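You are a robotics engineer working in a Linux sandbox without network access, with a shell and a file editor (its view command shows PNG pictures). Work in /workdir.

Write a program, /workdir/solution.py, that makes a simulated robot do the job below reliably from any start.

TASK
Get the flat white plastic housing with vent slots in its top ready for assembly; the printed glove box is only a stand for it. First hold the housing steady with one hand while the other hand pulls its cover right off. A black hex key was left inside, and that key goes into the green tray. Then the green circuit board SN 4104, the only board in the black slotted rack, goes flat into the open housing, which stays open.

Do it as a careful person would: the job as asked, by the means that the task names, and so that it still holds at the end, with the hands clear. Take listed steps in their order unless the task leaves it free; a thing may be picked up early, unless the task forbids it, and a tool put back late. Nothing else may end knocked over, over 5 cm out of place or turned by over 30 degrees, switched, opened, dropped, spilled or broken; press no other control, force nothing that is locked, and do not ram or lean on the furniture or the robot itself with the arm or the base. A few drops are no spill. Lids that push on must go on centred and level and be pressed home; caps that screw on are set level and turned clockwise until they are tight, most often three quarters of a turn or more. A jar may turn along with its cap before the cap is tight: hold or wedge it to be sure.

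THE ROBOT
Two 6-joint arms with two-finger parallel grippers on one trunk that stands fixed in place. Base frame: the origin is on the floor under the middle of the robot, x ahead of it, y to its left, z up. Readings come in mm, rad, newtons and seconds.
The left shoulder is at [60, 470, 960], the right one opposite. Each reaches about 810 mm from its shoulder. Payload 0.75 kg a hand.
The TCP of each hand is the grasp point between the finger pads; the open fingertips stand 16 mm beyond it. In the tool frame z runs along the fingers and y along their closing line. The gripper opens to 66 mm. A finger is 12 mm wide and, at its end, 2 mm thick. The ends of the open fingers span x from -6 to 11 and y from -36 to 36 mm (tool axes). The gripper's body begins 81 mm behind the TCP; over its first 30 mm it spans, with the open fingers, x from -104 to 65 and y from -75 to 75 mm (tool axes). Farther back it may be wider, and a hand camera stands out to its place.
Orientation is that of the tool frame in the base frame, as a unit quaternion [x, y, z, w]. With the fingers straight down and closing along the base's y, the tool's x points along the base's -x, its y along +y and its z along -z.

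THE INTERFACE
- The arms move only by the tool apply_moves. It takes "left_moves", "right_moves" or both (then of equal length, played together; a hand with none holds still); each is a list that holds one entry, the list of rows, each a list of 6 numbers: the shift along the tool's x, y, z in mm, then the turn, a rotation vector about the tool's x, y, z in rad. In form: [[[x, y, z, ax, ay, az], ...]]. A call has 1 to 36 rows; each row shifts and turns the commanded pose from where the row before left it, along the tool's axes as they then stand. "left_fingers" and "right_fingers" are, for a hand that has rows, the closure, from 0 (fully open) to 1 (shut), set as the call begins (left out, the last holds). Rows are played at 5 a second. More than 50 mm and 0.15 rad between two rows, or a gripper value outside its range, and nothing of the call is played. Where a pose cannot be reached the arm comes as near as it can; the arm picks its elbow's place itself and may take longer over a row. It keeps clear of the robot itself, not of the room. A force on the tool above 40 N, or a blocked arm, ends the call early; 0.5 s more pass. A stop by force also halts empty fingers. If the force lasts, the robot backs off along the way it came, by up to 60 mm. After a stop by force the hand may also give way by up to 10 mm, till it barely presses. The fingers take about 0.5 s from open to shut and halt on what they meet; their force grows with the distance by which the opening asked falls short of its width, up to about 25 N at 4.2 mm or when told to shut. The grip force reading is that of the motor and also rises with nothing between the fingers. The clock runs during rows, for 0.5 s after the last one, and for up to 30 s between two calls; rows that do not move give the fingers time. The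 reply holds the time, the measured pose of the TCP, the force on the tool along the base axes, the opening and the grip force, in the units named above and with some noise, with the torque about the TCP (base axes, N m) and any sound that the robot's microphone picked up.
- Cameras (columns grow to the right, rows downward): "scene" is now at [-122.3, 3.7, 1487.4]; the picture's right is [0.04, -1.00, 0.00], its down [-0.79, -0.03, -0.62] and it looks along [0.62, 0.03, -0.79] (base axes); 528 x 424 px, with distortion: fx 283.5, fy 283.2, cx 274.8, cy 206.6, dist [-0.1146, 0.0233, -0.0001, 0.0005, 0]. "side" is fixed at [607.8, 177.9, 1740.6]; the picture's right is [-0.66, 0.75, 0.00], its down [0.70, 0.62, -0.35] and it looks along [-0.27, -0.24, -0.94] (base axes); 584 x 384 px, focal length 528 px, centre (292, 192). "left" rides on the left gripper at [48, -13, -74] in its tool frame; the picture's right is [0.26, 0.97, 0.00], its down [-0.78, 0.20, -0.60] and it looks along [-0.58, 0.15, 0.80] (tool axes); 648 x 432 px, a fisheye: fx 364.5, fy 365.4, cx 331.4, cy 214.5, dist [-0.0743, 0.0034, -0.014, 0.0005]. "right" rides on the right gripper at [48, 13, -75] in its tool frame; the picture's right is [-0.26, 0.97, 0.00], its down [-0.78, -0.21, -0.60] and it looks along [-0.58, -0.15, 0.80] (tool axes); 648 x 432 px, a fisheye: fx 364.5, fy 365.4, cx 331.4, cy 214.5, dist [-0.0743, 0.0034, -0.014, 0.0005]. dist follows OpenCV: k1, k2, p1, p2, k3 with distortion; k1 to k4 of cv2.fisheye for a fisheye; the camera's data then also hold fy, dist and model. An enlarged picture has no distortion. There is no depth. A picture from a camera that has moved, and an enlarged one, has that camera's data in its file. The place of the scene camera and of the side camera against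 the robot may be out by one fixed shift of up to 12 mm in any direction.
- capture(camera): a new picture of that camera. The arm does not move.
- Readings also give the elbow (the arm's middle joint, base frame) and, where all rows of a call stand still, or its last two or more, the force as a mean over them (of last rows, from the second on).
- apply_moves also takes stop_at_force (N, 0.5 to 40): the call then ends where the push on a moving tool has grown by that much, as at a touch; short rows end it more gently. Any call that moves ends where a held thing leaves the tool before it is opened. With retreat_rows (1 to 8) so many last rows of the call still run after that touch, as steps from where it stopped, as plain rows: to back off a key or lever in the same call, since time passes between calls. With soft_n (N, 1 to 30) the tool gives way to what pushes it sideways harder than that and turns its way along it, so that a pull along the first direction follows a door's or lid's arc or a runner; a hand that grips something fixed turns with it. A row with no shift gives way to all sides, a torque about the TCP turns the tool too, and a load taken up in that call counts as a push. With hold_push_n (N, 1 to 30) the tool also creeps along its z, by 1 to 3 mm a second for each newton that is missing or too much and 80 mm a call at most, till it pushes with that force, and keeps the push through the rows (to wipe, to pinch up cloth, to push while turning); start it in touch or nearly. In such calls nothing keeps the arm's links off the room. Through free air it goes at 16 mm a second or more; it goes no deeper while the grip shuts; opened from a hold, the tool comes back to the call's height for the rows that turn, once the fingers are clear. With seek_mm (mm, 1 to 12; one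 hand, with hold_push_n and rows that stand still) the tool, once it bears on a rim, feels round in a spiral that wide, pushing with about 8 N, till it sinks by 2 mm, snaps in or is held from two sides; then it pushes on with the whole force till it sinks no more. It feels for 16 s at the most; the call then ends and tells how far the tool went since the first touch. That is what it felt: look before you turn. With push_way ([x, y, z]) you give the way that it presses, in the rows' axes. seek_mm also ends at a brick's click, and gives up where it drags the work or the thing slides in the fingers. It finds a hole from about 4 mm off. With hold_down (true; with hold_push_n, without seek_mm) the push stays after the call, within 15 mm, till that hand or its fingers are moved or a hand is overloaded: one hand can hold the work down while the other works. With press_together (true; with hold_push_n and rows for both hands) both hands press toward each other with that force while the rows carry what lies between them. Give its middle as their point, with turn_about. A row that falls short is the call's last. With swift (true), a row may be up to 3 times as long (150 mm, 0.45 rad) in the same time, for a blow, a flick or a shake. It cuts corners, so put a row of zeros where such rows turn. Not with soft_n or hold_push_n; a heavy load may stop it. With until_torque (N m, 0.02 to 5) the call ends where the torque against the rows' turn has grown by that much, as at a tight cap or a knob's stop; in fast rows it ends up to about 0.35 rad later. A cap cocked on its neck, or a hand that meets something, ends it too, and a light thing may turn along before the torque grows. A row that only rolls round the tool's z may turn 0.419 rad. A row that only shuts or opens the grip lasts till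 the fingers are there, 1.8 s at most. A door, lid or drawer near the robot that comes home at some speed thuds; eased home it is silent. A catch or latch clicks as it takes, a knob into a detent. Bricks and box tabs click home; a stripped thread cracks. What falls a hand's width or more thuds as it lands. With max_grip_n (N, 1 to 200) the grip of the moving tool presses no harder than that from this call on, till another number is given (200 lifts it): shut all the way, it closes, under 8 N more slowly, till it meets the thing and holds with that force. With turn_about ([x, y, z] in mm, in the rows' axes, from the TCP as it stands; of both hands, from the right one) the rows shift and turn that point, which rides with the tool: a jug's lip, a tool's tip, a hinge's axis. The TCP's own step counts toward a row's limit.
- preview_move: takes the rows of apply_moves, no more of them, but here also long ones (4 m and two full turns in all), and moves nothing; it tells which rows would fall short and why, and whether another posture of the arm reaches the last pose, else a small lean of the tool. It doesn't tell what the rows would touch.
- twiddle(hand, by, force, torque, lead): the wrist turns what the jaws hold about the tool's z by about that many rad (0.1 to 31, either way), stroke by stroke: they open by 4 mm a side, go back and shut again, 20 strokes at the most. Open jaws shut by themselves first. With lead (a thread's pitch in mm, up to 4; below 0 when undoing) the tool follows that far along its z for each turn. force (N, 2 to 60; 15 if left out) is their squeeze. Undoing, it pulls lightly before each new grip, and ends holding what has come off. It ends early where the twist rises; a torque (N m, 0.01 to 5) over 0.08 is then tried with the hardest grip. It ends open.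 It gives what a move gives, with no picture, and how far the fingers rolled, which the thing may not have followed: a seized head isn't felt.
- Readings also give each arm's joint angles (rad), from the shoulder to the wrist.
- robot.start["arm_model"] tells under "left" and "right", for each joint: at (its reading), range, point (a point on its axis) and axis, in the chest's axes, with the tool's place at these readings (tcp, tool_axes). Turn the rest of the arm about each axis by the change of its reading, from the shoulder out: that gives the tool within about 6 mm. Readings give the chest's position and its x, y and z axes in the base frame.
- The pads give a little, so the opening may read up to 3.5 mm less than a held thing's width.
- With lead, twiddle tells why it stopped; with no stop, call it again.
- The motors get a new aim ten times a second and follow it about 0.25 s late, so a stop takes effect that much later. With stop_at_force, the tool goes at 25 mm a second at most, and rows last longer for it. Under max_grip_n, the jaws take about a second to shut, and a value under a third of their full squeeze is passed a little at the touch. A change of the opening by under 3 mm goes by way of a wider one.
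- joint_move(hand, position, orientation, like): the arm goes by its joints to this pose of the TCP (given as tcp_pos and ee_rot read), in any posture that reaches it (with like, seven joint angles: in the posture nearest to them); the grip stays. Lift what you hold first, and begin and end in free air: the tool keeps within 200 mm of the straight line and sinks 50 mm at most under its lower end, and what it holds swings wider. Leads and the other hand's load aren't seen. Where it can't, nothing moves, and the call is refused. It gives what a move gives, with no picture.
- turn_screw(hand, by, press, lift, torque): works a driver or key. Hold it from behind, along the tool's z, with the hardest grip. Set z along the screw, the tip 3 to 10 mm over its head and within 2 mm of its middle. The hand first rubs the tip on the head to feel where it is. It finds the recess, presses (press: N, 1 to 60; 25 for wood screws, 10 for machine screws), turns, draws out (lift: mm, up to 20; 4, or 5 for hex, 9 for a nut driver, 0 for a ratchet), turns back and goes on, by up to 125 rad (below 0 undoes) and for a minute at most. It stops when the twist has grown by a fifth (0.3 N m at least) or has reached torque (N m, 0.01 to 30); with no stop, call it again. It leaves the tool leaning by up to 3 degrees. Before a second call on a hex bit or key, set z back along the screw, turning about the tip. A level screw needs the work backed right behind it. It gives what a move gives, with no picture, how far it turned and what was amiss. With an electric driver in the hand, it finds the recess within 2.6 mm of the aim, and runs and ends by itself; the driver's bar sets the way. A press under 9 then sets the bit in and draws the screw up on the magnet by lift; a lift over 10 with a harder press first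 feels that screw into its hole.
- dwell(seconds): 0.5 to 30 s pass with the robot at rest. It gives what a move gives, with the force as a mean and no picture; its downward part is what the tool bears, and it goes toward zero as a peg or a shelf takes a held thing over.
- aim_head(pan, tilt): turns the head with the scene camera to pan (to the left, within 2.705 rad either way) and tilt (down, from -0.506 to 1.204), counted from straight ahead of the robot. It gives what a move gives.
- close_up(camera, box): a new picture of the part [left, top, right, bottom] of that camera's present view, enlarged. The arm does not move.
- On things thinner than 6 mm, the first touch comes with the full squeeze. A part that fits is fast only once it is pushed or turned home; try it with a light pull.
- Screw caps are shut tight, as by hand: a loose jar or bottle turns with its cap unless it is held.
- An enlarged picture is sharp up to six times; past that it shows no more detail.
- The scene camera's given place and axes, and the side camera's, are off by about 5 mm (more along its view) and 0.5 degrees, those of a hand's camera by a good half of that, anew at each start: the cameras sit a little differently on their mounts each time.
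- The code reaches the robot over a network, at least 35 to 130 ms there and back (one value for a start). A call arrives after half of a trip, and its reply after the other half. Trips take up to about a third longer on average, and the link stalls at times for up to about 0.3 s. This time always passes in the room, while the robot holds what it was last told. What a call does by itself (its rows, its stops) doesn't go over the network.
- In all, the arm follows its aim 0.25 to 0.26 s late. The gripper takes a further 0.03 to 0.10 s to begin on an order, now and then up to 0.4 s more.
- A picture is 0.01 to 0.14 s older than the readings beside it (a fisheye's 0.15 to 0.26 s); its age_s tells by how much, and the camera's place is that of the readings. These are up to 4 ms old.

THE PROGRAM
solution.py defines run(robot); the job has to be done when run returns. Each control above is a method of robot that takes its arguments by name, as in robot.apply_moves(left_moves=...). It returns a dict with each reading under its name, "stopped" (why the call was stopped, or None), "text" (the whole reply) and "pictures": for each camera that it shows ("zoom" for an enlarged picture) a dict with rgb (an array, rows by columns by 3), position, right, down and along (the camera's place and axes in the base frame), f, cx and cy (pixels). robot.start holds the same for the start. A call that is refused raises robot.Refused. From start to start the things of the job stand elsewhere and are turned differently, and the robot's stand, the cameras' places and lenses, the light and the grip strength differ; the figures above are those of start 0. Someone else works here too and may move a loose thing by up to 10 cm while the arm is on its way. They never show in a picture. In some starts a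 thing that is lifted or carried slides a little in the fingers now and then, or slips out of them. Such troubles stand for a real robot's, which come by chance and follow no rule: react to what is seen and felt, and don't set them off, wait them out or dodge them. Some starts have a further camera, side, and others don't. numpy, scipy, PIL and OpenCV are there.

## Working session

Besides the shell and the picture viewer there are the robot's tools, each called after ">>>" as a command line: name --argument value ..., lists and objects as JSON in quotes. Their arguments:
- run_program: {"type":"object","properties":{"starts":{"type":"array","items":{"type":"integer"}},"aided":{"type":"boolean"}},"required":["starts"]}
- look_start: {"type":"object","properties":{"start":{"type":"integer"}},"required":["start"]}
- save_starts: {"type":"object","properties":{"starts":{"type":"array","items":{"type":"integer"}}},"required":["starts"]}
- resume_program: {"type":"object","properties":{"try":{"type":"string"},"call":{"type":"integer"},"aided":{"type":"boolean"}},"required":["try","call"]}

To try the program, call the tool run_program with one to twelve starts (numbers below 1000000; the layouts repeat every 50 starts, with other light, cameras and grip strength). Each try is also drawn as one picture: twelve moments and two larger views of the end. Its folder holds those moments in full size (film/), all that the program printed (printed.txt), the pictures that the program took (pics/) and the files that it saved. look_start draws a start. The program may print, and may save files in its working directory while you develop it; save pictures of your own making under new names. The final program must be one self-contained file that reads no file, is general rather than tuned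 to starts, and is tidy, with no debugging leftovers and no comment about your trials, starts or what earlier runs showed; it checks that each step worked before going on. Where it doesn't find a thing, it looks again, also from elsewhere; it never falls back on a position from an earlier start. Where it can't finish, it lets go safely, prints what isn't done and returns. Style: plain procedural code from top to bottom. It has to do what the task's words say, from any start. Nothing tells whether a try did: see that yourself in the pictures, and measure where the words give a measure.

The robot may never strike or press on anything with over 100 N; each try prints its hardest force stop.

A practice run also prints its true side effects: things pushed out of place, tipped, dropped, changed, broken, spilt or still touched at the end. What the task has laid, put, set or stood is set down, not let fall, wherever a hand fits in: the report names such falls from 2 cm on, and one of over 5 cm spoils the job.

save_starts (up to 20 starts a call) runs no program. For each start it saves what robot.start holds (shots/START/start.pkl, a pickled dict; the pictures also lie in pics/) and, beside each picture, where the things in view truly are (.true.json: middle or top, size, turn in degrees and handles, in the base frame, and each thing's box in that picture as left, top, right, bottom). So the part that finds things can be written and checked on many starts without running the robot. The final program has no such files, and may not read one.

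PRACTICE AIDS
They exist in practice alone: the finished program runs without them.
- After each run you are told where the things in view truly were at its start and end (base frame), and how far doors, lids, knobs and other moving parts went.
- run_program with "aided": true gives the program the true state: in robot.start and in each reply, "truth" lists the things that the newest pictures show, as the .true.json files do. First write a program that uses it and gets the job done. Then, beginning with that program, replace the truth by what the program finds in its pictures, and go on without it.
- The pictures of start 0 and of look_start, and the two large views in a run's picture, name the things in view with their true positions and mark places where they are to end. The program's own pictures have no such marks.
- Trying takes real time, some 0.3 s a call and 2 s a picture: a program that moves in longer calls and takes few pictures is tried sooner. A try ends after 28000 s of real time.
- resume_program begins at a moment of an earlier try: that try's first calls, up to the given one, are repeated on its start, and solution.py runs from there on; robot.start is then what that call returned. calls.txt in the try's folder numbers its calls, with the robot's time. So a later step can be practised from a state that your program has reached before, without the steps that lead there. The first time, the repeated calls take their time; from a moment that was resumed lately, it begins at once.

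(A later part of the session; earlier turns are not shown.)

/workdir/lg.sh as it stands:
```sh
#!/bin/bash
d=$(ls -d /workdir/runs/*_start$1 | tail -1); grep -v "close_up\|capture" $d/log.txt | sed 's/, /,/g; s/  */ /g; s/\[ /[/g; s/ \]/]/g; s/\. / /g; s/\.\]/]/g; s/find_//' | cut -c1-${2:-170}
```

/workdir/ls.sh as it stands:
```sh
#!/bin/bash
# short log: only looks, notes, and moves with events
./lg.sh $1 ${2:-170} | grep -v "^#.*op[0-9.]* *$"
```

```bash
cd /workdir; ls; wc -l src/*.py core.py; cp -r src src_v5; ./ls.sh 12 | sed -n '/== lay_cover/,/== move_key/p'
```

```text
V.pkl
a.png
an1.py
an10.py
an11.py
an12.py
an13.py
an14.py
an15.py
an16.py
an17.py
an18.py
an19.py
an2.py
an20.py
an21.py
an22.py
an23.py
an24.py
an25.py
an26.py
an3.py
an4.py
an5.py
an6.py
an7.py
an8.py
an8a.py
an9.py
b.png
core.py
exp.py
jl.py
jl2.py
kin.py
lg.sh
lib.py
lib0.py
ls.sh
m_scene.png
m_side.png
mk.sh
mos.py
pics
plot.py
rim2.py
rimset.pkl
rimset.py
rimset2.pkl
runs
shots
solution.py
src
src_v1
src_v2
src_v3
src_v4
start0
sv.py
t_rim.py
tl.py
vis.py
    72 src/dev.py
     0 src/exp.py
    39 src/exp2.py
   350 src/p0.py
   439 src/p1.py
   137 src/p3.py
   577 src/p4.py
  1503 core.py
  3117 total
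== lay_cover
#87 130s l n3 [524 334 996] lag[1.4 0.3 3.5] d474 F10 op5.1 C[522,278,976]/-92/12 
#88 135s l n20 [487 621 950] lag[0.2 1.8 3.4] d551 F24 op5.1 C[489,566,929]/-90/13 
#90 138s l n8 [487 621 901] lag[0.2 1.6 2.6] d536 F27 op5.1 C[488,574,864]/-90/32 
#91 140s l n5 [487 621 878] lag[0.1 1.7 0.3] d533 F6 op5.1 C[488,573,841]/-90/33 
#92 142s l n0 [487 621 877] lag[-0.1 1.7 1] d533 F5 op14.1 C[488,574,839]/-90/30 
#93 143s l n0 [487 620 877] lag[0.1 1.8 1.4] d533 F5 op30.3 C[488,575,835]/-90/27 
#94 144s l n0 [487 621 877] lag[0.4 1.7 1.8] d533 F5 op66.1 C[488,580,826]/-90/19 
#95 148s lP n13 [487 615 857] lag[-0.1 1.3 0.9] d511 F25 op66.1 C[488,575,820]/-90/14 
#96 151s lP n14 [488 619 829] lag[-1.3 1.9 0.2] d489 F22 op66.1 C[489,578,810]/-91/6 
#97 154s lP n7 [487 649 824] lag[0.3 1.8 0.4] d491 F8 op66.1 C[489,609,810]/-90/5 
#98 155s l n5 [486 648 943] lag[0.6 1 0.5] d518 F8 op66.1 C[489,605,803]/-90/0 
#99 158s rP n9 [483 5 894] lag[-0.1 -0.2 -0.3] d531 F24 op3.3 H[505,67,885]/-89/4 
#100 160s r n0 [483 4 894] lag[0 0.3 -0.8] d531 F6 op14.1 H[505,68,880]/-89/0 
 12 cover None K[475,61,872]/-88/0
== move_key
```

```bash
cd /workdir; cat mk.sh ls.sh lg.sh; cat src/dev.py; cat src/p0.py
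```

```text
#!/bin/bash
cd /workdir/src; cat p0.py p1.py $(ls p2.py 2>/dev/null) p3.py $(ls p4.py 2>/dev/null) > ../core.py; cat ../core.py $1 dev.py > ../solution.py; cd ..; python3 -c "import solution"
#!/bin/bash
# short log: only looks, notes, and moves with events
./lg.sh $1 ${2:-170} | grep -v "^#.*op[0-9.]* *$"
#!/bin/bash
d=$(ls -d /workdir/runs/*_start$1 | tail -1); grep -v "close_up\|capture" $d/log.txt | sed 's/, /,/g; s/  */ /g; s/\[ /[/g; s/ \]/]/g; s/\. / /g; s/\.\]/]/g; s/find_//' | cut -c1-${2:-170}


import sys, pickle, traceback, time
np.set_printoptions(precision=1,suppress=True,linewidth=220)
TRUTH={}; SAVED=[]; SHOWN={}
def upd(r):
    for t in r.get('truth',[]): TRUTH[t['name']]=t
SHORT={'board housing':'H','housing cover':'C','hex key':'K','circuit board':'B','pass tray':'T','board rack':'R','box of nitrile gloves':'G'}
def tr():
    out=[]
    for n,t in TRUTH.items():
        if 'centre' not in t: continue
        v=np.array([*t['centre'],t.get('yaw') or 0.,t.get('tilt') or 0.],float)
        if n not in SHOWN and n not in SHORT: SHOWN[n]=v
        if n not in SHOWN or np.abs(v-SHOWN[n]).max()>1.5:
            SHOWN[n]=v; out.append(f"{SHORT.get(n,n)}{[int(a) for a in v[:3]]}/{v[3]:.0f}/{v[4]:.0f}")
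    return ' '.join(out)
def fmt(T): return None if T is None else f'{T[:3,3]} h{heading(T):.1f} t{tilt(T):.1f}'
class Spy:
    def __init__(s,r): s.r=r; s.start=r.start; s.Refused=r.Refused; s.n=0; upd(r.start)
    def __getattr__(s,name):
        def f(**k):
            r=getattr(s.r,name)(**k); s.n+=1; upd(r)
            if name in('capture','close_up'): print(f'#{s.n}',name,k)
            return r
        return f
_drive=drive
JL=[]
def drive(hand,path,width=None,pressing=False,rest=1):
    q0=read_joints(hand); o0=ARMS[hand]['order'].copy()
    n=len(STATE['heard']); ok=_drive(hand,path,width,pressing,rest); r=STATE['reply']
    span=norm(at(read_pose(hand),-WRIST_TO_TIP)-shoulder(hand))
    print(f"#{STATE['robot'].n} {r['time_s']:.0f}s {hand[0]}{'P' if pressing else ''} n{len(path)} {tip(hand).round()} lag{forward(hand,ARMS[hand]['aim'])[:3,3]-read_pose(hand)[:3,3]} d{span:.0f} F{norm(r[hand+'_force']):.0f} op{opening(hand)}".replace('. ',' ').replace('.]',']'),tr(),*STATE['heard'][n:],('STOP '+r['stopped'] if r['stopped'] else '')[:90],'REACH' if 'out of reach' in r['text'] else '')
    JL.append(dict(hand=hand,raw=np.delete(r[hand+'_joint angles'],2),q0=q0,o0=o0,q=read_joints(hand),o=ARMS[hand]['order'].copy(),aim=ARMS[hand]['aim'].copy(),way=ARMS[hand]['way'].copy(),n=len(path),p=pressing,ok=ok))
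    return ok
def keep(tag,camera,**k):
    SAVED.append(dict(tag=tag,cam={a:b for a,b in camera.items() if a!='grey'},truth=dict(TRUTH),hands={h:hand_pose(h) for h in ARMS},errors={h:ARMS[h]['errors'] for h in ARMS},top=STATE.get('top'),**k))
def _wrap(name):
    f=globals()[name]
    def g(camera,*a,**k):
        r=f(camera,*a,**k)
        if camera is not None:
            T=r if isinstance(r,np.ndarray) and r.shape==(4,4) else None
            if name=='find_rim': T=r[1]; STATE['dbg']=round(float(r[0]),1)
            if name=='bench_room': keep(name,camera,args=a); return r
            print('  ',len(SAVED),name,fmt(T) if T is not None else r,str(STATE.pop('dbg',''))[:60].replace('np.float32','').replace('np.float64',''),tr()); keep(name,camera,seen=T,args=a,result=r)
        return r
    globals()[name]=g
for _n in [n for n in list(globals()) if (n.startswith('find_') or n in('fit_key','bench_room')) and n not in ('find_slot_ends',)]: _wrap(_n)
def _note(name,show=lambda r:r):
    f=globals()[name]
    def g(*a,**k):
        if show is None: print('==',name)
        r=f(*a,**k)
        if show: print('  =',name,show(r))
        return r
    g.__name__=name
    globals()[name]=g
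for _n in ('open_housing','hold_housing','pull_cover','lay_cover','move_key','pick_key','place_key','move_board','pick_board','lower_board'): _note(_n,None)
_note('calibrate_mount'); _note('plan_board',lambda r:(r[0][:3,2],*r[1:])); _note('key_grip',lambda r:(r[0][:3,2],r[1])); _note('choose_cover_spot')
_calibrate=calibrate
def calibrate(hand,seen,known):
    _calibrate(hand,seen,known); e=ARMS[hand]['errors']
    print('  = calibrate',hand,(seen-known)[:3,3],np.degrees(rotvec(seen@inv(known))),'->',np.degrees(e[:6]),e[6:])
_run=run
def run(robot):
    out=sys.stdout; sys.stdout=open('log.txt','w'); t=time.time()
    try: _run(Spy(robot))
    except Exception: traceback.print_exc(file=sys.stdout); print(traceback.format_exc()[-150:],file=out)
    finally:
        print('real time',time.time()-t); sys.stdout.close(); sys.stdout=out; pickle.dump(SAVED,open('saved.pkl','wb')); pickle.dump(JL,open('jl.pkl','wb'))
        print(*[l.strip()[:110] for l in open('log.txt') if l.startswith(('Trouble','Not done','Done'))],sep='\n')
"""Opens the vented housing, puts the hex key into the green tray and lays the circuit board into the housing.

Lengths are in mm. A pose is a 4 x 4 matrix. A hand's pose has the tool's axes and lies midway between the fingertips.
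"""
import cv2
import numpy as np
from numpy.linalg import inv, norm
from scipy.ndimage import gaussian_filter1d, map_coordinates
from scipy.spatial.transform import Rotation

STATE = {}
ARMS = {}
X, Y, Z = np.eye(3)
NOTHING = np.zeros((0, 3))


# ---------------------------------------------------------------- geometry

def unit(vector):
    return np.asarray(vector, float) / norm(vector)


def turn(axis, degrees):
    return Rotation.from_rotvec(np.asarray(axis) * np.radians(degrees)).as_matrix()


def rotvec(matrix):
    return Rotation.from_matrix(matrix[:3, :3]).as_rotvec()


def pose(axes=np.eye(3), origin=(0, 0, 0)):
    return np.vstack([np.column_stack([axes[:3, :3], origin]), [0, 0, 0, 1]])


def at(frame, points):
    return np.asarray(points, float) @ frame[:3, :3].T + frame[:3, 3]


def shifted(frame, shift):
    return pose(frame, frame[:3, 3] + shift)


def heading(frame):
    return np.degrees(np.arctan2(frame[1, 0] - frame[0, 1], frame[0, 0] + frame[1, 1]))


def tilt(frame):
    return np.degrees(np.arccos(np.clip(frame[2, 2], -1, 1)))


def levelled(frame):
    return pose(turn(Z, heading(frame)), frame[:3, 3])


def between(start, end, step, angle_step):
    """Evenly spaced poses on the straight way from start (left out) to end."""
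    shift, spin = end[:3, 3] - start[:3, 3], rotvec(end @ inv(start))
    count = int(max(norm(shift) / step, norm(spin) / angle_step)) + 1
    return [pose(Rotation.from_rotvec(spin * part).as_matrix() @ start[:3, :3], start[:3, 3] + shift * part)
            for part in np.arange(1, count + 1) / count]


# ---------------------------------------------------------------- the arms

SIDE = {'left': -1, 'right': 1}
UPPER_ARM, UPPER_BEND, FOREARM = 305.94, 0.1974, 300.0
TIP = np.array([3.5, 0, 16])
WRIST_TO_TIP = TIP + [0, 0, 200]
FLANGE = np.array([[0, 0, 1.0], [0, 1, 0], [-1, 0, 0]])
JOINT_MIN = np.array([-3.054, -1.815, 0.035, -3.054, -1.833, -3.054])
JOINT_MAX = np.array([3.054, 1.222, 3.107, 3.054, 2.199, 3.054])
JOINT_PLAY = np.radians([[-0.15, 0, -0.32, -0.12, -0.25, -0.1], [0.15, 0.68, 0.36, 0.08, 0.05, 0.12]])
SHOULDER_LOAD = np.radians([-2.3, -0.76]) / 500
JOINT_SAG = np.radians([0, -0.6, 0, 0, 0, 0])
ERROR_DOUBT = np.array([*np.radians([1.2, 1, 1.3, 3, 1.7, 4.5]), 7, 7, 7])
ERROR_DRIFT = np.array([*np.radians([0.1, 0.1, 0.1, 0.2, 0.2, 0.2]), 4, 4, 3])
SIGHT_NOISE = np.array([0.3, 0.3, 0.3, *np.radians([0.2, 0.2, 0.4])])
FULL_REACH = 596
OPENING = 66


def pointing(azimuth, pitch, roll=0):
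    """Tool axes for fingers that point to azimuth and dip by pitch; at roll 0 the hand's camera is underneath."""
    return turn(Z, azimuth) @ turn(Y, pitch) @ turn(X, roll) @ FLANGE


def shoulder(hand):
    return np.array([60.0, -470.0 * SIDE[hand], 960.0])


def forward(hand, joints):
    waist, lift, elbow, twist, bend, roll = np.degrees(joints)
    side = SIDE[hand]
    upper = turn(Z, side * waist) @ turn(Y, lift + np.degrees(UPPER_BEND))
    fore = turn(Z, side * waist) @ turn(Y, lift + elbow - 90)
    tool = fore @ turn(X, side * twist) @ turn(Y, bend) @ turn(X, side * roll) @ FLANGE
    return pose(tool, shoulder(hand) + upper @ Z * UPPER_ARM + fore @ X * FOREARM + tool @ WRIST_TO_TIP)


def inverse(hand, target, reach=FULL_REACH, margin=0.06, offsets=0):
    """The joint angles for a pose, less their offsets, or None where the arm can't take it."""
    wrist = at(target, -WRIST_TO_TIP) - shoulder(hand)
    span = norm(wrist)
    if not 200 < span < reach:
        return None
    waist = np.arctan2(wrist[1], wrist[0])
    lift = (np.arccos(wrist[2] / span) - UPPER_BEND
            - np.arccos((span ** 2 + UPPER_ARM ** 2 - FOREARM ** 2) / (2 * span * UPPER_ARM)))
    elbow = np.pi + UPPER_BEND - np.arccos((UPPER_ARM ** 2 + FOREARM ** 2 - span ** 2) / (2 * UPPER_ARM * FOREARM))
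    rest = (turn(Z, np.degrees(waist)) @ turn(Y, np.degrees(lift + elbow) - 90)).T @ target[:3, :3] @ FLANGE.T
    side = SIDE[hand]
    joints = np.array([side * waist, lift, elbow, side * np.arctan2(rest[1, 0], -rest[2, 0]),
                       np.arccos(np.clip(rest[0, 0], -1, 1)), side * np.arctan2(rest[0, 1], rest[0, 2])]) - offsets
    inside = np.all(joints > JOINT_MIN + margin) and np.all(joints < JOINT_MAX - margin)
    return joints if inside and joints[4] > 3 * margin else None


def read_pose(hand):
    reply = STATE['reply']
    tool = pose(Rotation.from_quat(reply[hand + '_ee_rot']).as_matrix(), reply[hand + '_tcp_pos'])
    return pose(tool, at(tool, TIP))


def read_joints(hand):
    joints = inverse(hand, read_pose(hand), UPPER_ARM + FOREARM, 0)
    return np.delete(STATE['reply'][hand + '_joint angles'], 2) if joints is None else joints


def opening(hand):
    return STATE['reply'][hand + '_opening']


def true_pose(hand, joints, errors=None):
    """Where the hand is at these readings, given the arm's errors: six joint offsets and a shift of its base."""
    errors = ARMS[hand]['errors'] if errors is None else errors
    return shifted(forward(hand, joints + errors[:6]), errors[6:])


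def hand_pose(hand):
    return true_pose(hand, read_joints(hand))


def tip(hand):
    return hand_pose(hand)[:3, 3]


def forget_errors(hand):
    ARMS[hand].update(errors=np.zeros(9), doubt=np.diag(ERROR_DOUBT ** 2))


def calibrate(hand, seen, known):
    """Corrects the arm's errors (a Kalman filter) by a thing that its camera shows at seen and that lies at known."""
    def miss(errors):
        thing = true_pose(hand, read_joints(hand), errors) @ relative
        return np.concatenate([(thing - known)[:3, 3], rotvec(thing @ inv(known))])

    arm, relative = ARMS[hand], inv(hand_pose(hand)) @ seen
    before, doubt = arm['errors'], arm['doubt'] + np.diag(ERROR_DRIFT ** 2)
    for _ in range(3):
        errors = arm['errors']
        slope = np.column_stack([miss(errors + 1e-4 * step) - miss(errors) for step in np.eye(9)]) / 1e-4
        gain = doubt @ slope.T @ inv(slope @ doubt @ slope.T + np.diag(SIGHT_NOISE ** 2))
        arm['errors'] = before - gain @ (miss(errors) - slope @ (errors - before))
    arm['doubt'] = doubt - gain @ slope @ doubt


def solve(hand, target, reach=FULL_REACH, margin=0.06):
    errors = ARMS[hand]['errors']
    return inverse(hand, shifted(target, -errors[6:]), reach, margin, errors[:6])


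def strain(hand, *targets):
    """How far the arm has to stretch beyond its comfortable reach for these poses; infinite where it can't."""
    if any(solve(hand, target, FULL_REACH - 5, 0.15) is None for target in targets):
        return np.inf
    base = shoulder(hand) + ARMS[hand]['errors'][6:]
    return max(0, *(norm(at(target, -WRIST_TO_TIP) - base) - 520 for target in targets))


def hand_points(width=OPENING):
    """Points on the outside of the fingers, their rail and the cameras, in the hand's frame."""
    fingers = [[x, side * y, -back] for back in (0, 4, 8, 13, 18, 24, 31, 39, 48, 58, 70) for side in (-1, 1)
               for x in (-4.85 - 0.34 * back, 4.85 + 0.2 * back) for y in (width / 2, width / 2 + 1.9 + 0.42 * back)]
    rail = [[x, y, -97] for x in (-20, 20) for y in (-75, 75)]
    cameras = [[x, y, z] for x, z in ((-126, -130), (-111, -104), (-65, -100), (65, -97)) for y in (-30, 30)]
    return np.array(fingers + rail + cameras)


def intrusion(points, boxes):
    """How deep the points reach into the boxes (frame, x0, x1, y0, y1, top), which stand on the ground."""
    deepest = 0
    for frame, x0, x1, y0, y1, top in boxes:
        x, y, z = at(inv(frame), points).T
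        deepest = max(deepest, np.min([x - x0, x1 - x, y - y0, y1 - y, top - z], 0).max())
    return deepest


def first_reachable(hand, options, reach=FULL_REACH - 8, extras=()):
    """The first pose that the arm takes with room to spare, also when shifted by each of extras."""
    for option in options:
        if all(solve(hand, shifted(option, extra), reach, 0.15) is not None for extra in (0, *extras)):
            return option
    return None


def leads(hand, joints):
    """How far each joint trails its order while its angle falls (first row) and while it grows (second row)."""
    lever = norm((at(forward(hand, joints), -WRIST_TO_TIP / 2) - shoulder(hand))[:2])
    trailing = JOINT_PLAY.copy()
    trailing[:, 1] += ARMS[hand]['stiction'] + lever * SHOULDER_LOAD
    return trailing


def drive(hand, path, width=None, pressing=False, rest=1):
    """Plays a list of joint angles, each joint led by its friction. Returns False after a stop.

    A free move teaches the shoulder's friction. From one pressing call to the next the path goes on from the last
    aim, so what the hand is short of stays as force.
    """
    arm = ARMS[hand]
    joints = arm['aim'] if pressing and arm['loaded'] else read_joints(hand)
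    last, rows, driven = forward(hand, arm['order']), [], False
    if path and arm['loaded'] and not pressing:
        arm['order'] = joints + np.clip(arm['order'] - joints, *leads(hand, joints))
    for following in path:
        way = (following > joints).astype(int)
        going = np.abs(following - joints) > np.radians(np.where(way == arm['way'], 0.02, 0.07))
        arm['way'] = np.where(going, way, arm['way'])
        arm['order'] = np.where(going, following + leads(hand, following)[way, range(6)], arm['order'])
        joints, driven = np.where(going, following, joints), driven or going[1]
        for frame in between(last, forward(hand, arm['order']), 45, 0.14):
            step = pose(origin=TIP) @ inv(last) @ frame @ pose(origin=-TIP)
            rows.append([*map(float, step[:3, 3]), *map(float, rotvec(step))])
            last = frame
    if path:
        arm.update(aim=joints, loaded=pressing)
    if width is not None:
        arm['closure'] = float(1 - width / OPENING)
    rows += [[0.0] * 6] * rest
    for first in range(0, len(rows), 36):
        STATE['reply'] = STATE['robot'].apply_moves(
            **{hand + '_moves': [rows[first:first + 36]], hand + '_fingers': arm['closure']})
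        STATE['heard'] += [line for line in STATE['reply']['text'].splitlines() if line.startswith('heard')]
        if STATE['reply']['stopped']:
            arm.update(order=read_joints(hand), aim=read_joints(hand), loaded=True)
            return False
    if driven and not pressing:
        aimed, read = forward(hand, joints)[:3, 3], read_pose(hand)[:3, 3]
        too_high = (read - aimed)[2] / max(norm((aimed - shoulder(hand))[:2]), 300)
        arm['stiction'][arm['way'][1]] += np.clip(0.5 * too_high, -0.005, 0.005)
        arm['stiction'] = np.clip(arm['stiction'], -0.015, 0.015)
    return True


def straight_path(hand, start, target, step):
    """The joint angles along a straight way, or None where the arm can't follow it."""
    path = [solve(hand, frame, FULL_REACH + 4, 0.02) for frame in between(start, target, step, step / 250)]
    if any(joints is None for joints in path) or np.abs(np.diff(path, axis=0)).max(initial=0) > 0.35:
        return None
    return path


def joint_path(hand, target, floor, body):
    """A way by the joints, arched as far as it takes to keep the points of body above floor."""
    start, goal = read_joints(hand), solve(hand, target)
    if goal is None:
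        return None
    parts = np.linspace(0, 1, int(np.abs(goal - start).max() / 0.07) + 3)[1:, None]
    floor = min(floor, at(target, body)[:, 2].min() - 5, at(hand_pose(hand), body)[:, 2].min() - 5)
    for rise in np.arange(0, 0.8, 0.05):
        path = start + (goal - start) * parts - rise * np.sin(np.pi * parts) * [0, 1, 0, 0, 0, 0]
        if min(at(true_pose(hand, joints), body)[:, 2].min() for joints in path) > floor:
            break
    return list(path)


def follow(hand, path, target, width=None, pressing=False):
    if path is None:
        raise RuntimeError(f'the {hand} arm cannot reach {target[:3, 3].round()}')
    return drive(hand, path, width, pressing)


def move(hand, target, step=25, tolerance=np.inf, width=None):
    """A straight move through free air, repeated till the hand is within tolerance (one for all axes, or three)."""
    for _ in range(7):
        done = follow(hand, straight_path(hand, hand_pose(hand), target, step), target, width)
        if done and np.all(np.abs(tip(hand) - target[:3, 3]) < tolerance):
            return
    if norm(tip(hand) - target[:3, 3]) > 8:
        raise RuntimeError(f'the {hand} hand is held up on its way')


def shift_hand(hand, shift, step=15):
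    """Moves by as much of the shift as the arm reaches."""
    for part in (1, 0.8, 0.6, 0.4, 0.2):
        target = shifted(hand_pose(hand), part * np.asarray(shift))
        if straight_path(hand, hand_pose(hand), target, step) is not None:
            return move(hand, target, step)


def travel(hand, target, width=None, load=NOTHING, step=25):
    """A move up, across above all that stands on the bench, and down; load has the corners of a held thing."""
    body, floor = np.vstack([hand_points(), load]), STATE['floor']
    if (norm(at(target, body) - at(hand_pose(hand), body), axis=1).max() < 70
            and straight_path(hand, hand_pose(hand), target, step) is not None):
        return move(hand, target, step, width=width)
    rise = floor - at(hand_pose(hand), body)[:, 2].min()
    if rise > 3:
        shift_hand(hand, Z * rise, step)
    rise = max(0, floor - at(target, body)[:, 2].min())
    above = first_reachable(hand, [shifted(target, Z * rise * part) for part in (1, 0.7, 0.4)], FULL_REACH - 4)
    above = target if above is None else above
    for _ in range(4):
        path = straight_path(hand, hand_pose(hand), above, step) if len(load) else None
        if follow(hand, path or joint_path(hand, above, floor, body), above, width):
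            return move(hand, target, step) if rise > 0 else None
    raise RuntimeError(f'the {hand} hand is held up on its way')


def aimed_pose(hand):
    return true_pose(hand, ARMS[hand]['aim']) if ARMS[hand]['loaded'] else hand_pose(hand)


def lag(hand):
    """How far a pressing hand is short of its aim."""
    return aimed_pose(hand)[:3, 3] - tip(hand)


def press_to(hand, target, step=10, width=None):
    """A straight move of the aim, for a hand that may touch something. Returns False after a stop."""
    return follow(hand, straight_path(hand, aimed_pose(hand), target, step), target, width, pressing=True)


def nudge(hand, shift):
    return press_to(hand, shifted(aimed_pose(hand), shift))


def lower_onto(hand, target, beyond):
    """Goes down to the target, and up to beyond farther, till the hand is borne. Returns its height above the target."""
    free = press_to(hand, shifted(target, Z * 1.5), 4)
    while free and lag(hand)[2] > -2.5 and aimed_pose(hand)[2, 3] > target[2, 3] - beyond:
        free = nudge(hand, -2 * Z)
    return tip(hand)[2] - target[2, 3]


def set_fingers(hand, width, rest=5):
    for _ in range(3):
        if drive(hand, [], width, rest=rest):
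            break
    return opening(hand)
```

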